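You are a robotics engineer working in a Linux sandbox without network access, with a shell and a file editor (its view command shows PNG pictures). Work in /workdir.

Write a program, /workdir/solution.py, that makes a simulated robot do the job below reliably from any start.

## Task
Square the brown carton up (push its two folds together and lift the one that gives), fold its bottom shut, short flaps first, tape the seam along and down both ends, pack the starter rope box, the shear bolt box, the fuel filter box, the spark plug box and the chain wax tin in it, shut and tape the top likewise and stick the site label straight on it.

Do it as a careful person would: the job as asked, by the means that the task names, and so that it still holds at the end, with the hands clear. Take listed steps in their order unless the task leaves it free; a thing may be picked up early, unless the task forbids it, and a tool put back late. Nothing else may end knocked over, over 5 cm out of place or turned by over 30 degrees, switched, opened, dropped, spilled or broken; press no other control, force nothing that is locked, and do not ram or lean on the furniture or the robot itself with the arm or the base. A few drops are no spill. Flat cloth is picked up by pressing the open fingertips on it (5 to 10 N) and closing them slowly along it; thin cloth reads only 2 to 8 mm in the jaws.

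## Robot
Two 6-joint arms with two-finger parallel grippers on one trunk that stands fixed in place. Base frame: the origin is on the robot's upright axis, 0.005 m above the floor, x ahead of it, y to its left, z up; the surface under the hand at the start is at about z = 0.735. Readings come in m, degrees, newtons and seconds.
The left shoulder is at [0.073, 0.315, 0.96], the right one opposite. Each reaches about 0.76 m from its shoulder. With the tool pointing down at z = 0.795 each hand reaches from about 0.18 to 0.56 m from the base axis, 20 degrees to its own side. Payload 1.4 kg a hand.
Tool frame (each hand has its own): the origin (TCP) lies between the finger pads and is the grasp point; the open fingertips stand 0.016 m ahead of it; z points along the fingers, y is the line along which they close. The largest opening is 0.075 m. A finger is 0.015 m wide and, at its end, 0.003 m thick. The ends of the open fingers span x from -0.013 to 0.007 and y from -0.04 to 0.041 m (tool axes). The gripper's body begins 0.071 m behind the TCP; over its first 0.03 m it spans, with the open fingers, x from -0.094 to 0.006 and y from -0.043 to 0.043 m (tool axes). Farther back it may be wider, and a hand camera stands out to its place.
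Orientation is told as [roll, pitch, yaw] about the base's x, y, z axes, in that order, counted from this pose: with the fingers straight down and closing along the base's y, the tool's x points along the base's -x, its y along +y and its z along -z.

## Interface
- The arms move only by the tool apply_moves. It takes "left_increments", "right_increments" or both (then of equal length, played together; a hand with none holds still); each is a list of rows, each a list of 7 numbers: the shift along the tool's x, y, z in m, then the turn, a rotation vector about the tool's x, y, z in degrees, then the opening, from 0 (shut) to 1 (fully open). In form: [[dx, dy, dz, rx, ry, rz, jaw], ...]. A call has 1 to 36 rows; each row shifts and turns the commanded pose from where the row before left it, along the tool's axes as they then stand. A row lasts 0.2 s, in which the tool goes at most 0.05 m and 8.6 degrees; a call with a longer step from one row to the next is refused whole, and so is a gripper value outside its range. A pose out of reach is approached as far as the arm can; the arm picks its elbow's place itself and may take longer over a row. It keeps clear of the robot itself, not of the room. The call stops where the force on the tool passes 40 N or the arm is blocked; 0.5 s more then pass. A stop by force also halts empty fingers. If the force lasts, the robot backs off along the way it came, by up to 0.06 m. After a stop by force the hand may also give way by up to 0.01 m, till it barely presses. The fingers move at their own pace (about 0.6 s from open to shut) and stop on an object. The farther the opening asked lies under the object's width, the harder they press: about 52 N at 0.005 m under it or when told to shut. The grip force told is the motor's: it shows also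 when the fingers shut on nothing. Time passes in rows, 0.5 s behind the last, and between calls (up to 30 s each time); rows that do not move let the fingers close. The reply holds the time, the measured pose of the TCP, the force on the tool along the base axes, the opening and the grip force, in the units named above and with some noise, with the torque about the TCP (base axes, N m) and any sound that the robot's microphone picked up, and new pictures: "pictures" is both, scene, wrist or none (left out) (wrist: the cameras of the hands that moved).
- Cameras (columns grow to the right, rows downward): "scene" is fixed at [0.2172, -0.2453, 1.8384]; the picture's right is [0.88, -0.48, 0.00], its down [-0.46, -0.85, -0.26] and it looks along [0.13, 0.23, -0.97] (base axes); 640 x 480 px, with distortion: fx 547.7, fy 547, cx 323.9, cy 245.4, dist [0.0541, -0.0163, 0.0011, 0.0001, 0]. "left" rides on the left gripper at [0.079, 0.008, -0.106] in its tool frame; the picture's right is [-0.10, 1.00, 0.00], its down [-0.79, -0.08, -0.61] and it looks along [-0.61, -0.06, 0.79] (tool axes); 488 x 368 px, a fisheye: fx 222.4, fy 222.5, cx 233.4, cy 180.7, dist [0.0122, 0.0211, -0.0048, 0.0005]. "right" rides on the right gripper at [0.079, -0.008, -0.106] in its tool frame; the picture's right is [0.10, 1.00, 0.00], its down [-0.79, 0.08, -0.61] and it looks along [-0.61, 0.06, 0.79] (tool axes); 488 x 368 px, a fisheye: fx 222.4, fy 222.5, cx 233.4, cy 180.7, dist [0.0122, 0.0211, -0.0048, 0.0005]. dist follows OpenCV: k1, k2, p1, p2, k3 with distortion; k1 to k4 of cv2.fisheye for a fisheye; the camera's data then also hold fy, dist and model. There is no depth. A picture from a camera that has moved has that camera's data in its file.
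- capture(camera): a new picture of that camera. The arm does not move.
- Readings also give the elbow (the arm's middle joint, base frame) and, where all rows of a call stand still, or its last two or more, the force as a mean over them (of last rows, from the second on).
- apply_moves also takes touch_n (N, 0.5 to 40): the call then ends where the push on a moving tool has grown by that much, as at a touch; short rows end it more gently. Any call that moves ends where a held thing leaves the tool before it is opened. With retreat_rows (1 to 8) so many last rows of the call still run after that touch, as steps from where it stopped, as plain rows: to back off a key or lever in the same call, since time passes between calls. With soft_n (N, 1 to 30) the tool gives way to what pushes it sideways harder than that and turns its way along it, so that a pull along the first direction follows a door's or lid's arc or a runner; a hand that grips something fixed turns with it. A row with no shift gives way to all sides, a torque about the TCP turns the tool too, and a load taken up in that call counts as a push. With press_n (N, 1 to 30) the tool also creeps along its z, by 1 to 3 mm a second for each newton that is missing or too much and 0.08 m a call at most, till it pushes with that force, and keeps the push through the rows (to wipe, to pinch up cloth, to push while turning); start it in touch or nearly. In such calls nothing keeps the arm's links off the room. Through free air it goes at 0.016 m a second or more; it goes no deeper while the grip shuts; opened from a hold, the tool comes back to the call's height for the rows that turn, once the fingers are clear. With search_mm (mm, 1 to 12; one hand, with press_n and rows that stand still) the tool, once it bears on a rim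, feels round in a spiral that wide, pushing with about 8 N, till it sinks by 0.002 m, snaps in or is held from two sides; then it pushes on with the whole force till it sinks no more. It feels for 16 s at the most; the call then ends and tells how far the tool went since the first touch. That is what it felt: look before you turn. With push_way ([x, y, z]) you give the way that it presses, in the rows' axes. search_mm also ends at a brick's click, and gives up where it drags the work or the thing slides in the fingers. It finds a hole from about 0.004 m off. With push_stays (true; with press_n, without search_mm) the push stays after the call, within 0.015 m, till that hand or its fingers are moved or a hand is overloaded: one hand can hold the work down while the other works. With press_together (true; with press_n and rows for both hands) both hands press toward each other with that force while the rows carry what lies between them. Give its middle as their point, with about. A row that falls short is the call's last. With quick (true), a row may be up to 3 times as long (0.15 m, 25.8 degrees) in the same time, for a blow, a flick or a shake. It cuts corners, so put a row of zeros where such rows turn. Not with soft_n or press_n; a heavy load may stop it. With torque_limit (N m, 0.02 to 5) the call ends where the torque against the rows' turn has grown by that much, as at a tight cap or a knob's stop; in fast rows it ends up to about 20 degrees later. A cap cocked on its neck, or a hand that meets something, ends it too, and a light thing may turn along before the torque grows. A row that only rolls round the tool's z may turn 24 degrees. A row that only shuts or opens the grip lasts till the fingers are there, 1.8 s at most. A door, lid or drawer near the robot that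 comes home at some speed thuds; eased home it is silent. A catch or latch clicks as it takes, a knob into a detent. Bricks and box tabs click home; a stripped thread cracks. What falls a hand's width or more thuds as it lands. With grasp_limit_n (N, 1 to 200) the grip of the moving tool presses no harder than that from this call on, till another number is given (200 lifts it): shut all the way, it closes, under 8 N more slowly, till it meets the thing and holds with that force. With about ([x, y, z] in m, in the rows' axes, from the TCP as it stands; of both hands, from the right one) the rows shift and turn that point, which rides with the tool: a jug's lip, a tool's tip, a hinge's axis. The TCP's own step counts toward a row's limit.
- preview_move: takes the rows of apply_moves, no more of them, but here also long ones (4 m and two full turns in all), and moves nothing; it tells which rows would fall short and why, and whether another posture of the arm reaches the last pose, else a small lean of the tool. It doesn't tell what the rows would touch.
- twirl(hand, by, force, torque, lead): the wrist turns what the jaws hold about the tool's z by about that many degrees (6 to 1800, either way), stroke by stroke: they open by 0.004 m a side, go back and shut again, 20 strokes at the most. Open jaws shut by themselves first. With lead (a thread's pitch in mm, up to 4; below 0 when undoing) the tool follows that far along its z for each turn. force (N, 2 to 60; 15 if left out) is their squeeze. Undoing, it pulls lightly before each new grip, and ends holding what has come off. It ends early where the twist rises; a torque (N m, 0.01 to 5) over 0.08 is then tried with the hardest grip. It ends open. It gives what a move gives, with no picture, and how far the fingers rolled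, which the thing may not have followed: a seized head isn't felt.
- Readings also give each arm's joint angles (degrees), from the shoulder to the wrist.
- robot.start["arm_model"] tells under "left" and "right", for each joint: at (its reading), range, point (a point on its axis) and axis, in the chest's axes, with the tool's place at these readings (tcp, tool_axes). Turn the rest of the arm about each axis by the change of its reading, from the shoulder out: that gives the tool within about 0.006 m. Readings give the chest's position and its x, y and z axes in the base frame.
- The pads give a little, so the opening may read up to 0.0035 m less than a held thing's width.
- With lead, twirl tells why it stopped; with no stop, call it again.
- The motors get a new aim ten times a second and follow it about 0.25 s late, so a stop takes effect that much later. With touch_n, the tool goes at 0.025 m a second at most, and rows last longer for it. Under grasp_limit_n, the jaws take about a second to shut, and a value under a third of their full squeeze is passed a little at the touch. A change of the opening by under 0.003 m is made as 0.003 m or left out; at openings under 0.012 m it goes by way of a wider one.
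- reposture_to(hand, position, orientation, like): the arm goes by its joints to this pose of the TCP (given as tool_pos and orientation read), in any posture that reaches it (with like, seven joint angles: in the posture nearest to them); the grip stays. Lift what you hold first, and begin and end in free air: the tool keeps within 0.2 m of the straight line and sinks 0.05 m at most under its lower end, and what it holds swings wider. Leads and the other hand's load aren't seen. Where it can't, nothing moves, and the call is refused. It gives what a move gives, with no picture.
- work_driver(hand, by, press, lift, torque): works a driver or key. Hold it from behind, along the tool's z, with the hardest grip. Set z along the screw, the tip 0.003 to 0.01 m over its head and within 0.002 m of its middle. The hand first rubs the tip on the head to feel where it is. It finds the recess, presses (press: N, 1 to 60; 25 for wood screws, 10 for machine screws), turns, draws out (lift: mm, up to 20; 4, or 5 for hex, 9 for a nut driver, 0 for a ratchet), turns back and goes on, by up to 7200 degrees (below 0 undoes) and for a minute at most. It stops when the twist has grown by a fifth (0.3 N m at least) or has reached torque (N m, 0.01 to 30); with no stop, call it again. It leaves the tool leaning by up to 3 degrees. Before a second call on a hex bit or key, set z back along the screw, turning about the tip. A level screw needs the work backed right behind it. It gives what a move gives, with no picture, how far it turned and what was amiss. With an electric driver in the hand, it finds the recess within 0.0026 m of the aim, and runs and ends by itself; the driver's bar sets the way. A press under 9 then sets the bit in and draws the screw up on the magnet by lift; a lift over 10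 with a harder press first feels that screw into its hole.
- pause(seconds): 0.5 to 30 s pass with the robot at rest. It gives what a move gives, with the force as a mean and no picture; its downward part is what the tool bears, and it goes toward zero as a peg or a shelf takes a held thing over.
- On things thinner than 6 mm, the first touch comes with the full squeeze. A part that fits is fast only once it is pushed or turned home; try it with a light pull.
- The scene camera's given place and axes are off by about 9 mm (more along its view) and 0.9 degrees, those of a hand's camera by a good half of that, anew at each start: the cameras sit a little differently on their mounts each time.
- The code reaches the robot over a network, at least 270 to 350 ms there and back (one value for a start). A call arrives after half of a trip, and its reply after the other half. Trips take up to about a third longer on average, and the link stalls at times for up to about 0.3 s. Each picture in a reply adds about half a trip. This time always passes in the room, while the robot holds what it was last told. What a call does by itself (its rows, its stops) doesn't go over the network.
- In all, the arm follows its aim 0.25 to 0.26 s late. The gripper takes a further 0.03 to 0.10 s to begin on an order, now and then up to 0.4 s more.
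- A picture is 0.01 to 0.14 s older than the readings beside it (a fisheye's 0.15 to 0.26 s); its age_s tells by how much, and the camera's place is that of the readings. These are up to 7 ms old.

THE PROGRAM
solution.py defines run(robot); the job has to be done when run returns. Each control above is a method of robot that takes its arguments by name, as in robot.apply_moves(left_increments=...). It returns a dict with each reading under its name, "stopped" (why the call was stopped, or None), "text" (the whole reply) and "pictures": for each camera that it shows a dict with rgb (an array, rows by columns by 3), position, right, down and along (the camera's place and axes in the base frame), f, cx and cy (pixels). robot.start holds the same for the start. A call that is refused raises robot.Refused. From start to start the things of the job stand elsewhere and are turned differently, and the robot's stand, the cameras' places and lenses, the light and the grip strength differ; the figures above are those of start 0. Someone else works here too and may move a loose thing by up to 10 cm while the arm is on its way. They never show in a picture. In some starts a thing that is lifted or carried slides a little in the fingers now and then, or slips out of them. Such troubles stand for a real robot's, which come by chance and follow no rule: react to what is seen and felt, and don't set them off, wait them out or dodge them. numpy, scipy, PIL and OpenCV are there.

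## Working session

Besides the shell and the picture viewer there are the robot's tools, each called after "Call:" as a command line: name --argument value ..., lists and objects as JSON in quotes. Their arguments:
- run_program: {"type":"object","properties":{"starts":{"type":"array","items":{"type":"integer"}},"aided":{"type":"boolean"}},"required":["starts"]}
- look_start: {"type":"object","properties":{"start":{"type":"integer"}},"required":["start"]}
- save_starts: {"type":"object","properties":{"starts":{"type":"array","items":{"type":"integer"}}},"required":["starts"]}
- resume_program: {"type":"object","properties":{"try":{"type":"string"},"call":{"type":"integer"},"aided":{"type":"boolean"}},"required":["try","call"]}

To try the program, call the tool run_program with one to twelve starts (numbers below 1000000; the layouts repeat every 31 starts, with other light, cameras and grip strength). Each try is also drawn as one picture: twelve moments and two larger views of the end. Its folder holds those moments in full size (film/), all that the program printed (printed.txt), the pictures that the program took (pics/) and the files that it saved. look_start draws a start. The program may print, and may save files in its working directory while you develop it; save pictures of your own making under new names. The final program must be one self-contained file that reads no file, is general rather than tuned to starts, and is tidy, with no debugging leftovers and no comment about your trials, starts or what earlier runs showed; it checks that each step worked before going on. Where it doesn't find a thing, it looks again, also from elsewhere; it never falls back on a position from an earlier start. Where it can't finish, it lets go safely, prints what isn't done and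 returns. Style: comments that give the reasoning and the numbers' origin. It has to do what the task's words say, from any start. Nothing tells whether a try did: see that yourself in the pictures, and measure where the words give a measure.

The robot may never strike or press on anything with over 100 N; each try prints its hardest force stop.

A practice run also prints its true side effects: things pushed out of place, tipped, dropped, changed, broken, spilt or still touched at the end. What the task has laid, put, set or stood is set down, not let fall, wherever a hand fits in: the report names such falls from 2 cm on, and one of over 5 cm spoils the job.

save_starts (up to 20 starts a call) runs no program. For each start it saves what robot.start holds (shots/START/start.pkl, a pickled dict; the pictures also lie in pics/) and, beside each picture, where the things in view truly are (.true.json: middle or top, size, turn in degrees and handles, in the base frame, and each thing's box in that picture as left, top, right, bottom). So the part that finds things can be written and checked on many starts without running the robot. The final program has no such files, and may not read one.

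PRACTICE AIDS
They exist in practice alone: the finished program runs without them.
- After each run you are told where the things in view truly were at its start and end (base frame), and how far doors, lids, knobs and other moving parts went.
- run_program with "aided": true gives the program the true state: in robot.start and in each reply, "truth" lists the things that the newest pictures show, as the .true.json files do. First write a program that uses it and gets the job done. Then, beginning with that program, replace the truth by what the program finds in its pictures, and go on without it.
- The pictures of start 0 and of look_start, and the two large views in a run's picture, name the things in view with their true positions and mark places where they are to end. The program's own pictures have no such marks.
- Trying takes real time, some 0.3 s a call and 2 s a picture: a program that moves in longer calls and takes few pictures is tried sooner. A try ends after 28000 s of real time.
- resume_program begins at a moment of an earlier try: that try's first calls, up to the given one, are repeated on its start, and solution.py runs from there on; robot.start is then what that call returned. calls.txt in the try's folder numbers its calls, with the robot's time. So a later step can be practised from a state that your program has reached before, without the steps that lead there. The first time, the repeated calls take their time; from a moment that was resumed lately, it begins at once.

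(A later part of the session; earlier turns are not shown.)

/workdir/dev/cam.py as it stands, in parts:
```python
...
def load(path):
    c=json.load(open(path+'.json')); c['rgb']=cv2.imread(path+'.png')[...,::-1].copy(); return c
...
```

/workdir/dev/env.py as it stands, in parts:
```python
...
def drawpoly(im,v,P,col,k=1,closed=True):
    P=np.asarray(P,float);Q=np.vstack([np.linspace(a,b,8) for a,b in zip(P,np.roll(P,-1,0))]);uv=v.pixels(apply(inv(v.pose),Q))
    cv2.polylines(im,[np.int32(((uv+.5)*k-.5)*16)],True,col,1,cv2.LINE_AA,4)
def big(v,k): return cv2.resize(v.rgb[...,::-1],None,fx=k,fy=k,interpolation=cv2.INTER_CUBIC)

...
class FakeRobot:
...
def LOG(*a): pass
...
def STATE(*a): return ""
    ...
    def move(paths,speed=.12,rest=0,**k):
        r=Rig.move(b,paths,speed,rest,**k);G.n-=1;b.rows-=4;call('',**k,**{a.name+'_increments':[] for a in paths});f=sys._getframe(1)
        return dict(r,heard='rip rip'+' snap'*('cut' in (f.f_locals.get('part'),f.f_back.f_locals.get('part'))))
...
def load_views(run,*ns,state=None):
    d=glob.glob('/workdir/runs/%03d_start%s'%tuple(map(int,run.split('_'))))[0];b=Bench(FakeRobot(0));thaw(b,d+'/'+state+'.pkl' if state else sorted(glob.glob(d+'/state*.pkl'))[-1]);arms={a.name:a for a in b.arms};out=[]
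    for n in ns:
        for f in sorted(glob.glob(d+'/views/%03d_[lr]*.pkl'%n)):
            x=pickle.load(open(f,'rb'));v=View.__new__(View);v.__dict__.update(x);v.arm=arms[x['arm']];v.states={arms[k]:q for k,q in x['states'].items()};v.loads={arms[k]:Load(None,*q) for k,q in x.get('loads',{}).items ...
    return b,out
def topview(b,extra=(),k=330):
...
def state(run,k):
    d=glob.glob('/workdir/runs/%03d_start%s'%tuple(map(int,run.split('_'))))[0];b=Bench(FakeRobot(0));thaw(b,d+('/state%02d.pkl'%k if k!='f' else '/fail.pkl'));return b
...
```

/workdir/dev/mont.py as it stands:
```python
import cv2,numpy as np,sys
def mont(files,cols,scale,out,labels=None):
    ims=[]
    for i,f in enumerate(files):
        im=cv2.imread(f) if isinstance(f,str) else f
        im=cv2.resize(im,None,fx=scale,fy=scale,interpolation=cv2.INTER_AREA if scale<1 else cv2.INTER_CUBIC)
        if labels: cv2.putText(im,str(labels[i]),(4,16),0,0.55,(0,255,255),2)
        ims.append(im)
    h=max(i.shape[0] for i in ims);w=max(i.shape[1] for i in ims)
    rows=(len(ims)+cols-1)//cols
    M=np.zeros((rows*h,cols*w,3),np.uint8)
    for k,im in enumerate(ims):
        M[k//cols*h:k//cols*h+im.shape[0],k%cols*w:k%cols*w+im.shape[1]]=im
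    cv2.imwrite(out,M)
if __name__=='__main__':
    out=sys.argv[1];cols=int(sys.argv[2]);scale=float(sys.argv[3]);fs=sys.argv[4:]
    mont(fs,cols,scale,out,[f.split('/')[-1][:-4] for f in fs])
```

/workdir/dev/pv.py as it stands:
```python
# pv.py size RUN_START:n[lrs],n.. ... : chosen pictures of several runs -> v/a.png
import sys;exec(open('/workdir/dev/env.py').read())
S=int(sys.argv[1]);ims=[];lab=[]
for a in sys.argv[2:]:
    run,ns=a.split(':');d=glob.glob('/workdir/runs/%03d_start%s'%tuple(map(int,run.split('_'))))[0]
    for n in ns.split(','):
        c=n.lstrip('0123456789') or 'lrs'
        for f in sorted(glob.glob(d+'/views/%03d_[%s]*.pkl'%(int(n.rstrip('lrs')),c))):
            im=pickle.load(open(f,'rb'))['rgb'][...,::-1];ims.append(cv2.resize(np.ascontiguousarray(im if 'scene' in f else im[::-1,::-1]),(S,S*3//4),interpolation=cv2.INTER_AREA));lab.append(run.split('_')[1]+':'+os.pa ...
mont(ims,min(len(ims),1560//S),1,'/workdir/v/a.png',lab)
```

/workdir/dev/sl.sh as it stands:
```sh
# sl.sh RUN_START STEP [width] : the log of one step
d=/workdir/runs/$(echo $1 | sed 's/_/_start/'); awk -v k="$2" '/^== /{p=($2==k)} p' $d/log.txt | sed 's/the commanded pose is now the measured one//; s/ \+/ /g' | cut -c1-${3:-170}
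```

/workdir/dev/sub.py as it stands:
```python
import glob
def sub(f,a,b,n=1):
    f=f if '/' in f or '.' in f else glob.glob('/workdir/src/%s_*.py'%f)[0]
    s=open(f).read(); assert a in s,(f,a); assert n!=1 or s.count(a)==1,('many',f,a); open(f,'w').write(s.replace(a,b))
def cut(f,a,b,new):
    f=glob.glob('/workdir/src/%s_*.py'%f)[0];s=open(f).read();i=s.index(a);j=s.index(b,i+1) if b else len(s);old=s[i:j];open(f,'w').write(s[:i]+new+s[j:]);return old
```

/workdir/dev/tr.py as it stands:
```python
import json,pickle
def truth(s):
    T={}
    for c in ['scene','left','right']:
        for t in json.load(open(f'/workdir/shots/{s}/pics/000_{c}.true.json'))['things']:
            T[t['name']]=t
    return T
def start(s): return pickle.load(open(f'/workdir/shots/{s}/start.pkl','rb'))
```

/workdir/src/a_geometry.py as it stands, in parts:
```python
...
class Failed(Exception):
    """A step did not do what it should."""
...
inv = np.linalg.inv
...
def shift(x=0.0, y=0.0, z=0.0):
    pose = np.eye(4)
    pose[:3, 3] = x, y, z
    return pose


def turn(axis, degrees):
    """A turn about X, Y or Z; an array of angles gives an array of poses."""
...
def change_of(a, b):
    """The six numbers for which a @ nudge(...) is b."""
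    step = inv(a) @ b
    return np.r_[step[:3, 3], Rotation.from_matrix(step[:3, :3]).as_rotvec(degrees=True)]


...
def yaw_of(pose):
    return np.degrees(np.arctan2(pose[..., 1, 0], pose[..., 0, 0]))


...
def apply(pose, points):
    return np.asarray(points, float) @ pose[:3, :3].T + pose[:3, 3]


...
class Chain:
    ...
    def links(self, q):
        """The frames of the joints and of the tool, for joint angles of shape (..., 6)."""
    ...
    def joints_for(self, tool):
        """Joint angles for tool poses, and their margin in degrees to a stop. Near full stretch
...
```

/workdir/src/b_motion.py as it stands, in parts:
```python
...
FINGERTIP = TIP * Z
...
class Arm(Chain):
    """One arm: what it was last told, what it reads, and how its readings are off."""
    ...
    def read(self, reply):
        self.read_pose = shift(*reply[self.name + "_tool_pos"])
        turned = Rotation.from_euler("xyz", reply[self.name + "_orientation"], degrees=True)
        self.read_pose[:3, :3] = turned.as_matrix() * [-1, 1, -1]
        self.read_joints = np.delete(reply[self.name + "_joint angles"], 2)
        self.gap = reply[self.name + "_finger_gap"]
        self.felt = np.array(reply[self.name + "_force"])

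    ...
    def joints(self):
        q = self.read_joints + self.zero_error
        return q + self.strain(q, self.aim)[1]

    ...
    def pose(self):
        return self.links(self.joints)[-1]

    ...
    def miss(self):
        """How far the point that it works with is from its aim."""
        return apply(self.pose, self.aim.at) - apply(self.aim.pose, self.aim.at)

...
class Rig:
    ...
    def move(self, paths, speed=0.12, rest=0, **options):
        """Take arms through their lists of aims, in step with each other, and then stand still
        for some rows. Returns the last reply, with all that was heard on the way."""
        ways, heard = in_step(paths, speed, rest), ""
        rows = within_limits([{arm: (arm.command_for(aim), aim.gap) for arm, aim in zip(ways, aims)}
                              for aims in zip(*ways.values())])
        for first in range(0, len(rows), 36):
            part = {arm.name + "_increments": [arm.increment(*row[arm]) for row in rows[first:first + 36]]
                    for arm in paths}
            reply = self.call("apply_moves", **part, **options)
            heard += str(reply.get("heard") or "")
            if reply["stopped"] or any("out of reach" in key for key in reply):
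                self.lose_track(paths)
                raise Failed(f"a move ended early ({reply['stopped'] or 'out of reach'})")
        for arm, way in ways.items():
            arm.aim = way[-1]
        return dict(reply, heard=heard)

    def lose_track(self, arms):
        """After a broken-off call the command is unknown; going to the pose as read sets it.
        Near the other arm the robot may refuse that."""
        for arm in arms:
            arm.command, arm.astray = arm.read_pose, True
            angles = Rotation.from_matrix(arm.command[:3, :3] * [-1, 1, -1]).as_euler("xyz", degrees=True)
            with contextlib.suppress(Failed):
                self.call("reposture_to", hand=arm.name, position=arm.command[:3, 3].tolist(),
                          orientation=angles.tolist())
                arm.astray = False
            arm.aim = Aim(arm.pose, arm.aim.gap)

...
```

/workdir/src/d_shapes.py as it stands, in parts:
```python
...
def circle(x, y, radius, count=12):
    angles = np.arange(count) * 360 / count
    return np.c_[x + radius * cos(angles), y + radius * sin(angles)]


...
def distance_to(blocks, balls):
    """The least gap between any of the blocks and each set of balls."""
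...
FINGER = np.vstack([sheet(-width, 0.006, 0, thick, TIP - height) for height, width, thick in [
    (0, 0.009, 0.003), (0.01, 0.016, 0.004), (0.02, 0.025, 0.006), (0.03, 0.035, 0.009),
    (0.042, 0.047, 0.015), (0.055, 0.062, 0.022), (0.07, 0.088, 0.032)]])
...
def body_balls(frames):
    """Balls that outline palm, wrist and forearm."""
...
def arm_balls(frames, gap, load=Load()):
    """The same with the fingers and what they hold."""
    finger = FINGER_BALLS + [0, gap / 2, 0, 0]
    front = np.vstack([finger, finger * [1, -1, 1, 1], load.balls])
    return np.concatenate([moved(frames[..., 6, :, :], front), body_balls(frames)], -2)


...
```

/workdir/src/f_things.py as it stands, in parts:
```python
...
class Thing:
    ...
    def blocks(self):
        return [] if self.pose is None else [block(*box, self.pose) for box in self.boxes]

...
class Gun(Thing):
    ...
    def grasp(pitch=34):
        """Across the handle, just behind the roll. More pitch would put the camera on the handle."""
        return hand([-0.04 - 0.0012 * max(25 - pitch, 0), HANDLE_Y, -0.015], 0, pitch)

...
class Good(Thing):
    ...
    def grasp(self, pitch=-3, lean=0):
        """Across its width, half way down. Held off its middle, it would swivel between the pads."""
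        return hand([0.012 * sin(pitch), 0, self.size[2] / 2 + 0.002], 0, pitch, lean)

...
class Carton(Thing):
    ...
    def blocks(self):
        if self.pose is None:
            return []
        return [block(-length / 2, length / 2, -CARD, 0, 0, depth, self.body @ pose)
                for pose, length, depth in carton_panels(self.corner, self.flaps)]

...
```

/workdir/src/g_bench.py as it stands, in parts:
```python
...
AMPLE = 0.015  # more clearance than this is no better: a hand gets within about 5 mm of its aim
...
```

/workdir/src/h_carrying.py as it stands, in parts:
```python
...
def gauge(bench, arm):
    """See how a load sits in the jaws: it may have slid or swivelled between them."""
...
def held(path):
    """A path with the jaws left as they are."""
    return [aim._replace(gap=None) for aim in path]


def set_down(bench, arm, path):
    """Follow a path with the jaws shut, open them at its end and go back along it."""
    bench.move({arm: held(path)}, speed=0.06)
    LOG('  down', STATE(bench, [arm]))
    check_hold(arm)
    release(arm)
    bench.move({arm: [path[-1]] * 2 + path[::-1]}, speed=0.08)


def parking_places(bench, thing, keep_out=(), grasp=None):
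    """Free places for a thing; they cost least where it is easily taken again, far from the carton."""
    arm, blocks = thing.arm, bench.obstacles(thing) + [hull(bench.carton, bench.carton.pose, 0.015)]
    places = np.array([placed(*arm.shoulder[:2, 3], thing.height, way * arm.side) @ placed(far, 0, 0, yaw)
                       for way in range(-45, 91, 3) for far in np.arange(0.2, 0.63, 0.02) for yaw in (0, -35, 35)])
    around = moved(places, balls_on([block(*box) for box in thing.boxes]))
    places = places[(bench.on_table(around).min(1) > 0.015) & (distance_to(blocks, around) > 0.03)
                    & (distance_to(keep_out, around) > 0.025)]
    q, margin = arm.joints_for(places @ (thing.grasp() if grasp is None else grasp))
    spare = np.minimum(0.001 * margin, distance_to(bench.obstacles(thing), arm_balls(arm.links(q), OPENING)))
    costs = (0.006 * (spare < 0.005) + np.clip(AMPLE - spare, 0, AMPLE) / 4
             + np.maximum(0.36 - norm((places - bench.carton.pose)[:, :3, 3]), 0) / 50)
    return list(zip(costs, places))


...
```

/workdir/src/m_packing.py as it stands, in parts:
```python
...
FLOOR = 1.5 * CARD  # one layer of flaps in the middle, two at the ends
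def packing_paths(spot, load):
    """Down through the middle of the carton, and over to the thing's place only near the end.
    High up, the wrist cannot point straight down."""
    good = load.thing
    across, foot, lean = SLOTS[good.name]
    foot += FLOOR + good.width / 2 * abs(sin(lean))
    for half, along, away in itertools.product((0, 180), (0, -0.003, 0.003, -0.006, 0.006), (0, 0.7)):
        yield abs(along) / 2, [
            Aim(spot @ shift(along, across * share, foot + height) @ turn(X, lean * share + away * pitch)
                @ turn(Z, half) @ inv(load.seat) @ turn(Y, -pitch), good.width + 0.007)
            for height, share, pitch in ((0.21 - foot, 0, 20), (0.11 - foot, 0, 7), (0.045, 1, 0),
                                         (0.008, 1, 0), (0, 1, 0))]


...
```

```bash
cd /workdir && sh dev/sl.sh 130_33 6 170 | head; sh dev/sl.sh 130_33 15 170 | head -12; sh dev/sl.sh 130_37 2 200 | head -16; sh dev/sl.sh 130_42 12 170 | head -12; sh dev/sl.sh 130_40 10 220; sh dev/sl.sh 130_38 8 170 | tail -12;  sh dev/sl.sh 130_33 2 170 | head -5
```

```text
== 6 lay the tape gun down #134 t=473 cpu=65
 down |r e[ 0 -2 -1] 0d F[ 0 0 -2] g21
 fit #138 tape gun [ 0.678 -0.392] [26] m0.79 494 d[12 5 0] 
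== 15 tape the top #287 t=991 cpu=109
 fit #289 tape gun [ 0.683 -0.392] [26] m0.79 548 d[4 0 0] 
 take tape gun |r e[-1 -1 -4] 0d F[0 0 1] g21
 !! #293 {'stopped': 'stopped in row 6 (right hand): the held thing left the tool; '} |l e[-2 -2 -2] 0d F[0 0 0] g74 |r e[22 -3 71] 6d F[0 1 0] g0
 FAILED #294 a move ended early (stopped in row 6 (right hand): the held thing left the tool; )
 fit #297 tape gun [ 0.682 -0.398] [29] m0.72 1121 d[-22 -4 3] 
 fit #299 tape gun [ 0.696 -0.394] [29] m0.79 571 d[14 4 0] 
 FAILED #299 there is no room to take the tape gun
 regrasp tape gun
 FAILED #301 there is no room to take the tape gun
 regrasp tape gun
 FAILED #303 there is no room to take the tape gun
== 2 stand it on end #43 t=143 cpu=27
 tip [ 0.32 -0.175] -90 ['right'] 0.005254
 fit #46 carton [ 0.347 -0.179] [-88 85 0 1 0 -2] m0.86 1231 d[-2 2 0] lw=87 brown=[0.354, -0.175] -88
 > astride #47 t=187 |l e[-1 -1 0] 0d F[ 0 0 -1] g0 |r e[-2 0 -5] 1d F[-3 0 -1] g74 lw=87 brown=[0.354, -0.175] -88
 > pinched #49 t=192 |l e[-1 -1 0] 0d F[-1 -1 -2] g0 |r e[8 7 8] 3d F[-1 0 1] g30 bbf=-6 lw=85 brown=[0.364, -0.171] -91
 !! #50 {'stopped': 'stopped in row 12 (right hand): the held thing left the tool; '} |l e[-1 -1 0] 0d F[-1 0 -2] g0 |r e[40 5 96] 1d F[ 0 -1 0] g7
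 FAILED #51 a move ended early (stopped in row 12 (right hand): the held thing left the tool; )
 became 0.2648 0.8165
 fit #55 carton [ 0.334 -0.186] [-91 79 0 2 1 -1] m0.78 1369 d[-13 -7 -3] lw=81 brown=[0.341, -0.174] -91
 FAILED #55 the carton did not tip over
 FAILED #57 there is no room to tip the carton
 FAILED #59 there is no room to tip the carton
 FAILED #61 there is no room to tip the carton
 FAILED #63 there is no room to tip the carton
 FAILED #65 there is no room to tip the carton
needed:1195 <- choose:1200 <- tip_over:2012 <- stand_up:2562 <- persist:1476 <- run:2709
== 12 pack the chain wax tin #243 t=733 cpu=60
 spot [0.38 0.004] -93 0.01089 here
 regrasp chain wax tin
 fit #245 chain wax tin [ 0.595 -0.358] [0] m1.00 333 d[-1 0 0] 
 take chain wax tin |r e[ 1 -7 17] 2d F[0 0 1] g74
 FAILED #247 the grasp missed the chain wax tin
 spot [0.38 0.004] -93 0.01089 here
 regrasp chain wax tin
 fit #251 chain wax tin [ 0.596 -0.36 ] [0] m1.00 316 d[ 1 -1 0] 
 take chain wax tin |r e[ 1 -7 16] 2d F[0 0 2] g74
 FAILED #253 the grasp missed the chain wax tin
 spot [0.38 0.004] -93 0.01089 here
== 10 pack the fuel filter box #206 t=699 cpu=99
 spot [ 0.42 -0.025] -114 0.007602 
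 park spark plug box
 fit #208 spark plug box [0.405 0.149] [77] m1.00 334 d[ 1 -1 0] 
 take spark plug box |l e[-5 0 -2] 0d F[0 1 3] g25
 down |l e[-1 -1 1] 0d F[ 0 -1 3] g25
 fit #216 spark plug box [0.406 0.284] [32] m1.00 317 d[0 2 0] 
 fit #219 carton [ 0.381 -0.074] [-97 89 1 3 1 5] m0.85 922 d[1 4 1] lbf=90 lw=91 brown=[0.311, -0.061] 83
 > astride #220 t=740 |l e[-1 -1 1] 0d F[ 1 -2 0] g40 |r e[-1 0 1] 0d F[ 1 -2 1] g39 fbf=90 lw=91 rbf=92 brown=[0.311, -0.061] 83
 > pinched #222 t=744 |l e[-1 0 -2] 0d F[ 0 -1 1] g2 |r e[-1 0 1] 0d F[ 0 -2 1] g39 fbf=90 lw=91 rbf=91 brown=[0.309, -0.061] 83
 fit #224 carton [ 0.412 -0.021] [-114 89 1 6 0 6] m0.80 853 d[-5 0 0] fbf=90 lw=91 brown=[0.348, 0.012] 66
 spot [ 0.412 -0.021] -113 0.007302 here
 fit #226 fuel filter box [0.531 0.162] [98] m1.00 328 d[2 0 2] 
 take fuel filter box |l e[-3 -1 -3] 0d F[-2 1 0] g39
 fit #233 carton [ 0.412 -0.024] [-115 89 2 7 1 7] m0.89 628 d[ 0 -3 -1] fbf=90 lbf=90 lw=91 brown=[0.348, 0.012] 66
 gauge #234 fuel filter box [-1.171 3.526 -1.697] 1 138.6 [1.422 3.804 5.222]
 down |l e[14 13 29] 6d F[ 2 -1 13] g39
rope[10 47 13] y-2 t3; bolt[ 7 39 40] y-2 t3; filter[-18 -42 20] y0 t4; -0.57024103
 fit #237 fuel filter box NO [0.381 0.012] [-114] m0.00 0 d[0 0 0] 
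 fit #237 fuel filter box NO [ 0.205 -0.735] [30] m0.00 60 d[-176 -747 144] 
 take starter rope box |l e[ 0 1 -1] 0d F[-3 -1 0] g52
 down |l e[-2 0 0] 0d F[0 0 1] g53
 fit #168 starter rope box [0.381 0.203] [-18] m1.00 348 d[1 1 0] 
 fit #170 starter rope box [0.381 0.201] [-18] m1.00 363 d[-1 -1 0] 
 take starter rope box |l e[-3 0 0] 0d F[0 2 1] g52
 fit #177 carton [ 0.403 -0.05 ] [-122 88 2 2 0 5] m0.86 675 d[ 0 -1 0] fbf=90 lw=91 brown=[0.344, -0.007] 58
 gauge #178 starter rope box [-3.294 2.524 0.542] 1 233.4 [1.343 2.292 3.308]
 FAILED #178 the left hand cannot reach that far
 fit #184 carton [ 0.404 -0.051] [-122 88 2 2 0 5] m0.79 679 d[1 0 0] fbf=90 lw=91 rbf=94 brown=[0.344, -0.007] 58
 gauge #185 starter rope box [ 0.669 0.303 -0.857] 1 232.9 [1.465 2.321 3.276]
 down |l e[0 1 1] 1d F[1 0 0] g52
rope[-1 43 14] y0 t4; 0.3842324
== 2 stand it on end #44 t=138 cpu=22
 tip [0.44 0.1 ] -78 ['left'] 0.015
 FAILED #45 the left arm finds no free way
 tip [0.44 0.1 ] -78 ['left'] 0.015
 fit #50 carton [0.491 0.114] [-79 87 -1 0 3 4] m0.74 1257 d[-1 1 -1] lw=87 brown=[0.495, 0.12] -78
```

```bash
cd /workdir && cat > /tmp/t.py <<'E'
import glob,re
for f in sorted(glob.glob('/workdir/runs/1[123]*/log.txt')):
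    out=[]
    for part in open(f).read().split('== '):
        if ' pack ' in part[:9]:
            m=re.findall(r'carton +\[.*?\] \[ *(-?\d+) +\d+ +(-?\d+) +(-?\d+) +(-?\d+) +(-?\d+)\].*\n.*gauge.*\n +down \|. e\[ *(-?\d+) +(-?\d+) +(-?\d+)',part)
            if m: m=list(map(int,m[-1]));out.append('%4d f%d/%d e%d,%d,%d'%((m[0]+90+90)%180-90,m[2],m[4],*m[5:]))
    if out: print(f.split('/')[-2].replace('start',''),' | '.join('%-22s'%o for o in out))
E
python3 /tmp/t.py; python3 dev/pv.py 390 130_42:245,249 130_40:234,237l; sh dev/sl.sh 130_42 7 170 | tail -7
```

```text
110_20    0 f1/3 e-1,1,2      |   -1 f0/3 e-5,3,0      |   -1 f-1/3 e6,-10,14   |    0 f-1/3 e0,1,16     |   -1 f-1/3 e1,1,1     
111_0    5 f3/2 e0,1,6       |    5 f3/2 e-3,1,5      |    5 f3/2 e4,-8,8      |    5 f2/2 e2,-3,4      |    5 f2/2 e-1,-1,0    
111_29   -1 f3/2 e-1,0,4      |   -1 f3/2 e-6,1,3      |   -1 f2/2 e9,-11,16    |   -1 f3/1 e8,1,21      |    0 f3/1 e1,0,1      
117_1   -6 f3/8 e1,0,2       |   -6 f3/9 e-5,2,0     
117_10    6 f3/4 e-1,0,1      |    6 f3/5 e-6,0,0      |    6 f3/5 e7,-11,8     |    5 f3/5 e5,-3,5      |    5 f3/5 e0,-1,-1    
117_3   -2 f3/3 e0,1,5       |   -2 f3/3 e-6,0,3      |   -1 f3/3 e2,-8,8      |   -2 f3/3 e0,-3,5      |   -2 f3/3 e2,0,-1     
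117_5   31 f3/4 e3,-4,6      |   31 f2/4 e-1,-1,-1    |   29 f4/6 e4,-2,6      |   28 f4/7 e2,1,4       |   29 f4/7 e0,0,-2     
117_8   -2 f3/5 e1,-3,3      |   -2 f3/5 e-3,0,0      |   -2 f3/5 e3,-9,5      |   -3 f3/5 e2,-6,5      |   -3 f3/5 e-1,-1,-1   
124_11   -1 f4/8 e-1,0,1      |   -1 f4/9 e-5,0,0      |   -1 f6/9 e3,-7,8      |   -1 f5/10 e1,-3,3     |   -1 f5/10 e-2,2,0    
124_14   -1 f4/12 e1,1,1      |   -1 f4/13 e-4,4,-3   
124_15   -2 f6/4 e-1,-1,4     |   -1 f6/4 e-5,-3,2     |   -1 f6/4 e2,-6,6      |   -1 f6/5 e1,-2,4      |    0 f5/5 e1,3,1      
124_16   -6 f0/6 e1,1,2       |   -6 f-1/6 e-5,2,-3   
124_18   -8 f2/7 e-3,-1,5     |   -8 f2/7 e-7,3,1      |   -8 f6/8 e5,-9,9      |   -8 f5/8 e7,-2,19     |   -4 f5/7 e-3,-2,-1   
124_19    0 f3/3 e1,-1,2      |    0 f3/3 e-4,1,5      |   -1 f3/4 e3,-5,7      |   -1 f4/4 e2,0,5       |   -1 f3/4 e-2,-2,-3   
124_21   -1 f3/6 e2,-2,3      |   -1 f3/7 e-3,0,1      |   -1 f3/8 e4,-7,9      |   -1 f2/9 e3,-5,4      |    0 f2/9 e1,-2,0     
126_23   -1 f4/5 e0,0,2       |   -1 f4/5 e-6,0,0      |   -1 f4/5 e6,-5,11     |   -1 f4/5 e3,-3,3      |   -1 f4/5 e0,2,-1     
126_24    0 f3/7 e-1,3,5      |   -1 f4/7 e-7,2,-1     |  -13 f6/10 e5,-5,11    |  -13 f6/11 e17,-5,22   |   19 f8/8 e2,-7,10    
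126_25    5 f2/7 e0,-1,2      |    5 f2/7 e-5,0,-1     |    5 f2/7 e4,-10,8     |    4 f3/7 e3,-4,5      |    4 f3/7 e-2,3,-1    
126_26    6 f1/4 e1,-1,6      |    6 f1/4 e-2,1,2      |    6 f1/6 e5,-3,4      |    6 f1/7 e3,1,2       |    5 f1/7 e0,0,1      
126_28   31 f6/5 e1,0,5       |   31 f5/6 e-2,0,4      |   31 f4/6 e4,-2,4      |   30 f4/6 e4,-2,3      |   30 f4/6 e-3,2,2     
126_30   11 f2/4 e-1,1,7      |   11 f1/5 e-5,2,6      |   11 f-1/5 e2,-4,5     |   10 f-1/6 e1,-3,4     |   11 f-1/6 e2,-1,3    
130_32   -1 f3/9 e-1,0,3      |   -1 f2/9 e-8,3,3      |  -17 f8/8 e4,-4,11     |  -18 f8/8 e8,-7,22     |   21 f6/5 e-1,3,0     
130_33   -2 f2/10 e1,-2,3     |   -2 f0/10 e-7,3,-4    |    4 f6/11 e7,-6,11    |    4 f6/11 e5,-3,8     |   14 f9/9 e0,-2,-1    
130_35   -1 f2/3 e-1,0,1      |   -1 f2/3 e-5,0,-1     |   -1 f1/3 e3,-7,8      |   -2 f0/3 e0,0,4       |   -2 f0/3 e-4,0,-3    
130_36   22 f4/3 e0,-1,6      |   22 f4/2 e-5,0,4      |   23 f4/2 e0,-2,6      |   22 f4/1 e2,-2,5      |   22 f5/1 e10,-6,15   
130_38  -32 f2/5 e0,1,1       |  -32 f2/5 e-6,6,-1     |  -32 f2/6 e9,-10,14    |  -32 f2/6 e9,-6,34     |  -31 f2/4 e0,2,-1     
130_40   -8 f1/4 e0,-2,4      |   -8 f-1/4 e-6,2,-3    |  -25 f7/7 e14,13,29    |  -24 f6/7 e5,-3,18     |    0 f10/8 e0,-3,8    
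130_42   -3 f3/5 e0,-1,4      |   -3 f2/5 e-6,2,1      |   -3 f2/5 e4,-8,9      |   -3 f1/5 e2,-2,3     
 fit #139 carton [0.421 0.026] [16 90 90 90 90 90] m0.89 1427 d[ 0 -1 0] bbf=90 fbf=90 rbf=99 brown=[0.409, 0.102] 106
 > astride #140 t=469 |l e[-2 0 -5] 1d F[-2 1 0] g62 |r e[-1 0 2] 0d F[0 1 1] g74 bbf=90 fbf=90 rbf=99 brown=[0.409, 0.102] 106
 > pinched #142 t=474 |l e[ 4 -6 8] 3d F[0 0 1] g21 |r e[-1 0 2] 0d F[0 0 1] g74 bbf=90 fbf=90 rbf=99 rtf=-6 brown=[0.411, 0.101] 86
 !! #143 {'stopped': 'stopped in row 12 (left hand): the held thing left the tool; '} |l e[88 27 49] 2d F[1 0 2] g3 |r e[-1 0 2] 0d F[0 0 0] g74
 FAILED #144 a move ended early (stopped in row 12 (left hand): the held thing left the tool; )
 became 0.8313 0.418
 fit #148 carton [0.448 0.049] [-164 89 1 2 2 2] m0.83 1287 d[28 24 4] fbf=90 lbf=94 lw=91 brown=[0.435, 0.124] 16
```

View /workdir/v/a.png

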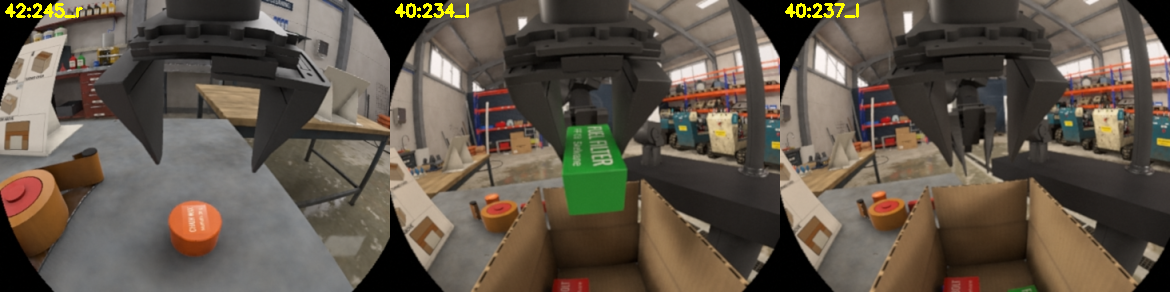

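```bash
cd /workdir && cat > /tmp/t.py <<'E'
exec(open('/workdir/dev/env.py').read())
b,V=load_views('130_42',245,state='state12');r=b.right;v=[v for v in V if v.arm is r][0]
P=r.links(v.joints(r))[-1];print(v.joints(r).round(),P[:3,2],np.degrees(np.arccos(-P[2,2])),apply(P,FINGERTIP))
g=b.goods[4];D=shift(z=-.06)@P;q,m=r.joints_for(D);print(q,m);B=body_balls(r.links(q));i=(B@[0,0,1,-1]).argmin();print(B[i]);print(b.gun.pose[:2,3],yaw_of(b.gun.pose),distance_to(b.gun.blocks(),arm_balls(r.links(q),.075)))
E
python3 /tmp/t.py; grep -h -B3 "take .*e\[ *-\?[0-9]* *-\?[0-9]* *[1-9][0-9]\]" runs/1[0123]*/log.txt | grep -E "take|regr" | cut -c1-110 | sort | uniq -c | head -20; grep -h -A3 regrasp runs/1[123]*/log.txt | grep take | cut -c1-80 | tr -s ' ' | sort | head -30
```

```text
[-6. 57. 55. 45. 92. -1.] [ 0.41  -0.077 -0.909] 24.663111093889395 [ 0.602 -0.364  0.096]
[-6.182 60.68  61.259 34.655 92.05  -0.783] 17.47645356877401
[ 0.471 -0.347  0.119  0.026]
[ 0.543 -0.16 ] 5.20745417069086 0.09073759283492829
      6   regrasp chain wax tin
      1   take chain wax tin |r e[ 0 -7 17] 2d F[-2  1  1] g74
      1   take chain wax tin |r e[ 1 -6 17] 2d F[-3  1  1] g74
      1   take chain wax tin |r e[ 1 -7 16] 2d F[-5  1  2] g74
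      1   take chain wax tin |r e[ 1 -7 16] 2d F[0 0 2] g74
      1   take chain wax tin |r e[ 1 -7 17] 2d F[0 0 1] g74
      1   take chain wax tin |r e[-1 -8 16] 2d F[0 0 0] g74
 FAILED #152 there is no room to take the starter rope box
 FAILED #301 there is no room to take the tape gun
 FAILED #303 there is no room to take the tape gun
 FAILED #305 there is no room to take the tape gun
 FAILED #307 there is no room to take the tape gun
 take chain wax tin |r e[ 0 -7 17] 2d F[-2 1 1] g74
 take chain wax tin |r e[ 1 -2 -3] 1d F[-4 0 0] g53
 take chain wax tin |r e[ 1 -6 17] 2d F[-3 1 1] g74
 take chain wax tin |r e[ 1 -7 16] 2d F[-5 1 2] g74
 take chain wax tin |r e[ 1 -7 16] 2d F[0 0 2] g74
 take chain wax tin |r e[ 1 -7 17] 2d F[0 0 1] g74
 take chain wax tin |r e[-1 -8 16] 2d F[0 0 0] g74
 take chain wax tin |r e[-1 0 -1] 0d F[0 0 1] g53
 take chain wax tin |r e[-4 2 -3] 0d F[-1 0 0] g52
 take fuel filter box |l e[-1 0 -3] 0d F[0 0 1] g39
 take fuel filter box |l e[-4 -1 -2] 0d F[ 0 -1 2] g39
 take fuel filter box |l e[-4 -3 -4] 0d F[0 0 2] g40
 take fuel filter box |l e[0 0 2] 1d F[-6 1 2] g44
 take shear bolt box |l e[-4 -1 -3] 0d F[-4 0 0] g47
 take starter rope box |l e[ 0 -1 0] 0d F[1 0 1] g53
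 take starter rope box |l e[ 0 -1 1] 0d F[-1 0 1] g52
 take starter rope box |l e[ 0 1 -1] 0d F[-3 -1 0] g52
 take starter rope box |l e[ 3 -3 5] 2d F[-4 -1 2] g0
 take starter rope box |l e[-1 -1 -4] 0d F[0 0 0] g56
 take starter rope box |l e[-1 0 -2] 0d F[-1 0 1] g52
 take starter rope box |l e[-1 0 -2] 0d F[2 0 1] g55
 take starter rope box |l e[-2 -1 -3] 0d F[-1 -2 2] g55
 take starter rope box |l e[-2 -3 -4] 1d F[-1 1 0] g54
 take starter rope box |l e[-2 0 -2] 0d F[-2 -2 0] g54
 take starter rope box |l e[-3 -2 -4] 1d F[-6 -3 0] g52
```

```bash
cd /workdir && cat > /tmp/t.py <<'E'
exec(open('/workdir/dev/env.py').read())
ims=[]
for n in (245,280):
  b,V=load_views('130_42',n,state='state12');r=b.right;v=[v for v in V if v.arm is r][0]
  P=r.links(v.joints(r))[-1];im=big(v,2);gap=v.states[r][1]
  for D,col in ((P,(0,255,0)),(shift(z=-.042)@P,(255,0,255))):
    for s in (1,-1): drawpoly(im,v,apply(D,(FINGER[0]+[0,gap/2,0])*[1,s,1]),col,2)
  drawpoly(im,v,np.c_[circle(.595,-.358,.027),np.full(12,.035)],(255,255,0),2)
  ims.append(im[::-1,::-1][250:700,200:850]);print(change_of(Arm('right',start(0)).mount,r.mount),r.zero_error)
cv2.imwrite('/workdir/v/a.png',np.hstack(ims))
E
python3 /tmp/t.py; sed -n 76,175p src/c_cameras.py
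```

```text
[ 0.004  0.002  0.002 -0.083  0.247  0.204] [ 0.365  0.438 -0.247 -0.581  1.787  1.954]
[ 0.004  0.002  0.002 -0.083  0.247  0.204] [ 0.365  0.438 -0.247 -0.581  1.787  1.954]


def sightings(views):
    """For each sighting of a point seen three times or more: its view, its point and its ray."""
    found = [features(view, [v for v in views if v.arm is view.arm]) for view in views]
    poses = [view.pose for view in views]
    first = np.cumsum([0] + [len(rays) for rays, _ in found])
    pairs = np.vstack([matches(found[a], found[b], poses[a], poses[b]) + first[[a, b]]
                       for a, b in itertools.combinations(range(len(views)), 2)])
    graph = coo_matrix((np.ones(len(pairs)), pairs.T), shape=(first[-1], first[-1]))
    point = connected_components(graph, directed=False)[1]
    keep = np.bincount(point)[point] >= 3
    return (np.repeat(np.arange(len(views)), np.diff(first))[keep],
            np.unique(point[keep], return_inverse=True)[1],
            np.vstack([rays for rays, _ in found])[keep])


def gather(shape, index, values):
    total = np.zeros(shape + values.shape[1:])
    np.add.at(total, index, values)
    return total


def calibrate(views, arms):
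    """Find each arm's joint zeros and its camera's true seat by bundle adjustment on the room.

    Every camera pose is free, but tied to the pose that the corrected arm would give it; the two
    shoulders thus fix the frame. Returns the points that fit within a pixel or so.
    """
    seen, point, ray = sightings(views)
    count, points = len(views), point.max() + 1

    def shoulder_error(arm, own):
        """However far its zeros are off, a hand is only millimetres out in the usual posture."""
        usual = np.array([0, 15, 90, 75, 90, 0])
        return own[12:] + (arm.links(usual) - arm.links(usual + own[:6]))[-1, :3, 3]

    def expected(view, errors):
        arm, own = view.arm, errors.reshape(2, 15)[arms.index(view.arm)]
        return (shift(*shoulder_error(arm, own)) @ arm.links(view.joints(arm) + own[:6])[-1]
                @ arm.mount @ nudge(own[6:12]))

    # How far zeros, seats and tools are said to be off, and what the play leaves unexplained.
    doubt = np.tile([0.4] * 3 + [3] * 3 + [0.004] * 3 + [0.35] * 3 + [0.003] * 3, 2)
    slack = np.tile([0.0006] * 3 + [0.11] * 3, count)
    errors = np.zeros(30)
    poses = np.array([view.pose for view in views])
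    effect = np.vstack([np.transpose([change_of(pose, expected(view, e * 1e-4)) / 1e-4
                                      for e in np.eye(30)]) for view, pose in zip(views, poses)])
    tie = np.hstack([np.eye(6 * count), -effect]) / slack[:, None]
    where = gather((points,), point, (poses[seen] @ np.c_[ray, np.ones(len(ray))][..., None])[:, :3, 0])
    where /= np.bincount(point)[:, None]
    for sweep in range(36):
        axes = poses[seen, :3, :3]
        local = ((where[point] - poses[seen, :3, 3])[:, None] @ axes)[:, 0]
        toward = unit(local)
        miss = (toward - ray)[..., None]
        # Sightings count less the more they miss, on a scale that shrinks to under a pixel.
        scale = max(0.003, 0.1 * 0.8 ** sweep)
        weight = (1 / (1 + (norm(toward - ray) / scale) ** 2) / max(0.002, scale / 3) ** 2)[:, None, None]
        across = (np.eye(3) - toward[:, :, None] * toward[:, None]) / norm(local)[:, None, None]
        by_point = across @ axes.mT
        by_pose = np.dstack([-across, np.radians(np.cross(np.eye(3), toward[:, None]))])
        # The points are eliminated from the normal equations, at first damped by their distance.
        distance = norm(where - poses[:, :3, 3].mean(0))
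        loose = inv(gather((points,), point, weight * by_point.mT @ by_point)
                    + np.eye(3) / ((0.15 if sweep < 15 else 10) * distance[:, None, None]) ** 2)
        pull = gather((points,), point, weight * by_point.mT @ miss)
        shared = gather((count, points), (seen, point), weight * by_pose.mT @ by_point)
        passed, shared = (m.swapaxes(1, 2).reshape(6 * count, -1) for m in (shared @ loose, shared))
        normal = block_diag(*gather((count,), seen, weight * by_pose.mT @ by_pose)) - passed @ shared.T
        slope = gather((count,), seen, weight * by_pose.mT @ miss).ravel() - passed @ pull.ravel()
        apart = np.ravel([change_of(expected(view, errors), pose) for view, pose in zip(views, poses)])
        step = -np.linalg.solve(block_diag(normal, np.diag(doubt ** -2)) + tie.T @ tie,
                                np.r_[slope, errors / doubt ** 2] + tie.T @ (apart / slack))
        step *= sweep > 2  # the points find their rough distance first
        errors += step[-30:]
        poses = poses @ [nudge(change) for change in step[:-30].reshape(count, 6)]
        stride = -(loose @ (pull + (step[:-30] @ shared).reshape(points, 3, 1)))[..., 0]
        where += unit(stride) * np.minimum(norm(stride), 0.4 * distance)[:, None]
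    for arm, own in zip(arms, errors.reshape(2, 15)):
        arm.zero_error = arm.zero_error + own[:6]
        arm.mount = arm.mount @ nudge(own[6:12])
        arm.shoulder = shift(*shoulder_error(arm, own)) @ arm.shoulder
        arm.aim = arm.aim._replace(pose=arm.pose)
    for view in views:
        view.place()
    fitting = norm(toward - ray) < 0.006
    if fitting.mean() < 0.6:
        raise Failed("the cameras could not be calibrated")
    return where[np.bincount(point, fitting) >= 3]


# Joint angles, alike for both arms, from which the cameras see the whole table from 0.3 m up.
# They differ enough in every joint to tell the joints' zero errors apart.
SURVEY = [[18, 10, 80, 70, 120, 23], [1, 8, 118, 65, 134, 23], [-43, 22, 64, 68, 92, -7],
          [-61, 20, 101, 70, 44, 6], [-36, -9, 137, 36, 45, 42], [3, 32, 88, 72, 44, 4],
          [17, -19, 130, 12, 81, -46], [51, -36, 126, 51, 100, -46], [-15, 15, 90, 73, 50, -92]]
```

View /workdir/v/a.png

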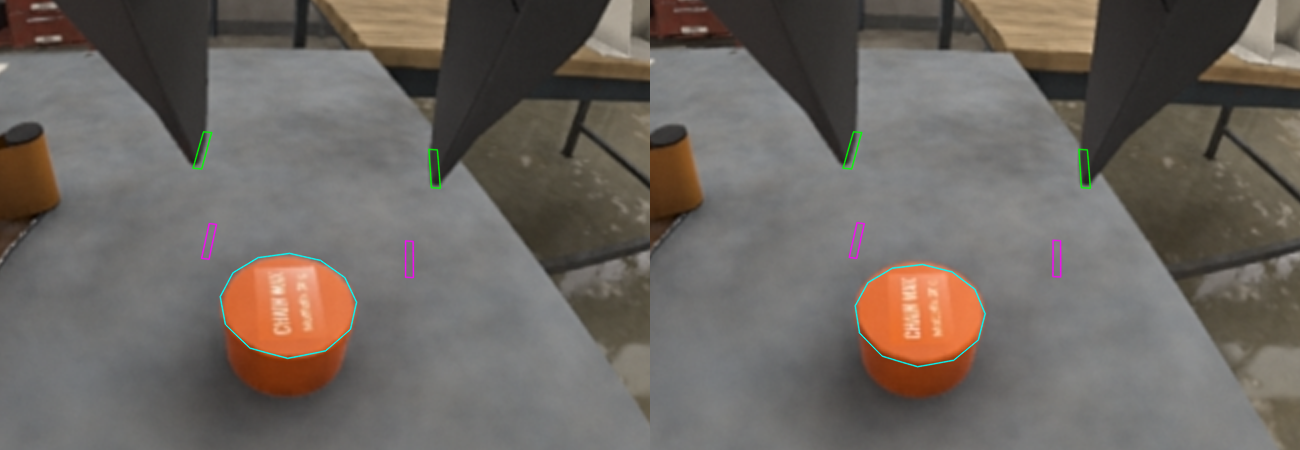

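```bash
cd /workdir && cat > /tmp/t.py <<'E'
exec(open('/workdir/dev/env.py').read())
for k in (7,8,9,12):
    b=state('130_42',k);print(k,[ (1e3*(a.read_pose-a.command)[:3,3]).round() for a in b.arms])
E
python3 /tmp/t.py; python3 - <<'E'
exec(open('/workdir/dev/sub.py').read())
sub('b','self.lose_track(paths)','self.lose_track(self.arms)')
sub('b','''"""After a broken-off call the command is unknown; going to the pose as read sets it.
        Near the other arm the robot may refuse that."""''','''"""After a broken-off call both hands' commands are unknown; going to the pose as read sets
        one. Near the other arm the robot may refuse that."""''')
# packing: away from the camera
sub('m','''                @ turn(Z, half) @ inv(load.seat) @ turn(Y, -pitch), good.width + 0.007)''','''                @ turn(Z, half) @ shift(deep) @ inv(load.seat) @ turn(Y, -pitch), good.width + 0.007)''')
sub('m','''    foot += FLOOR''','''    deep = 0.005 * (foot == 0)  # down there, camera and palm then have equal room
    foot += FLOOR''')
sub('h','''    bench.move({arm: held(path)}, speed=0.06)
    LOG('  down', STATE(bench, [arm]))
''','''    bench.move({arm: held(path)}, speed=0.06)
    LOG('  down', STATE(bench, [arm]))
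    for aside in ((-0.005, 0.007), (0, -0.014), (0.005, 0.007)):
        if arm.miss[2] > 0.014:  # it has landed on an edge
            path = [aim._replace(pose=aim.pose @ shift(*aside)) for aim in path]
            bench.move({arm: held(path[-3:])}, speed=0.06)
            LOG('  down again', STATE(bench, [arm]))
    if arm.miss[2] > 0.03:
        bench.move({arm: held(path[::-1])}, speed=0.08)
        raise Failed(f"the {arm.load.thing.name} does not get down to its place")
''')
# parking: within easy reach
sub('h','''    costs = (0.006 * (spare < 0.005) + np.clip(AMPLE - spare, 0, AMPLE) / 4''','''    costs = (0.006 * (spare < 0.005) + 0.001 * np.clip(14 - margin, 0, 14) + np.clip(AMPLE - spare, 0, AMPLE) / 4''')
E
cat > /tmp/t.py <<'E'
exec(open('/workdir/dev/env.py').read())
cv2.imwrite('/workdir/v/a.png',np.hstack([topview(state('130_33',k)) for k in (4,7)]+[topview(state('130_37','f'))]))
b=state('130_33','f');print([(p,b.right.joints_for(shift(z=h)@b.gun.pose@Gun.grasp(p))[1].round()) for p in (34,20) for h in (0,.08)])
E
python3 /tmp/t.py
```

```text
7 [array([-2.,  0., -4.]), array([-3., -3., -7.])]
8 [array([-2., -1., -0.]), array([-3., -1.,  2.])]
9 [array([ -1.,  -1., -10.]), array([ 2., -2., 12.])]
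12 [array([ -2.,  -2., -10.]), array([ 2., -3.,  9.])]
[(34, np.float64(2.0)), (34, np.float64(-3.0)), (20, np.float64(-15.0)), (20, np.float64(-20.0))]
```

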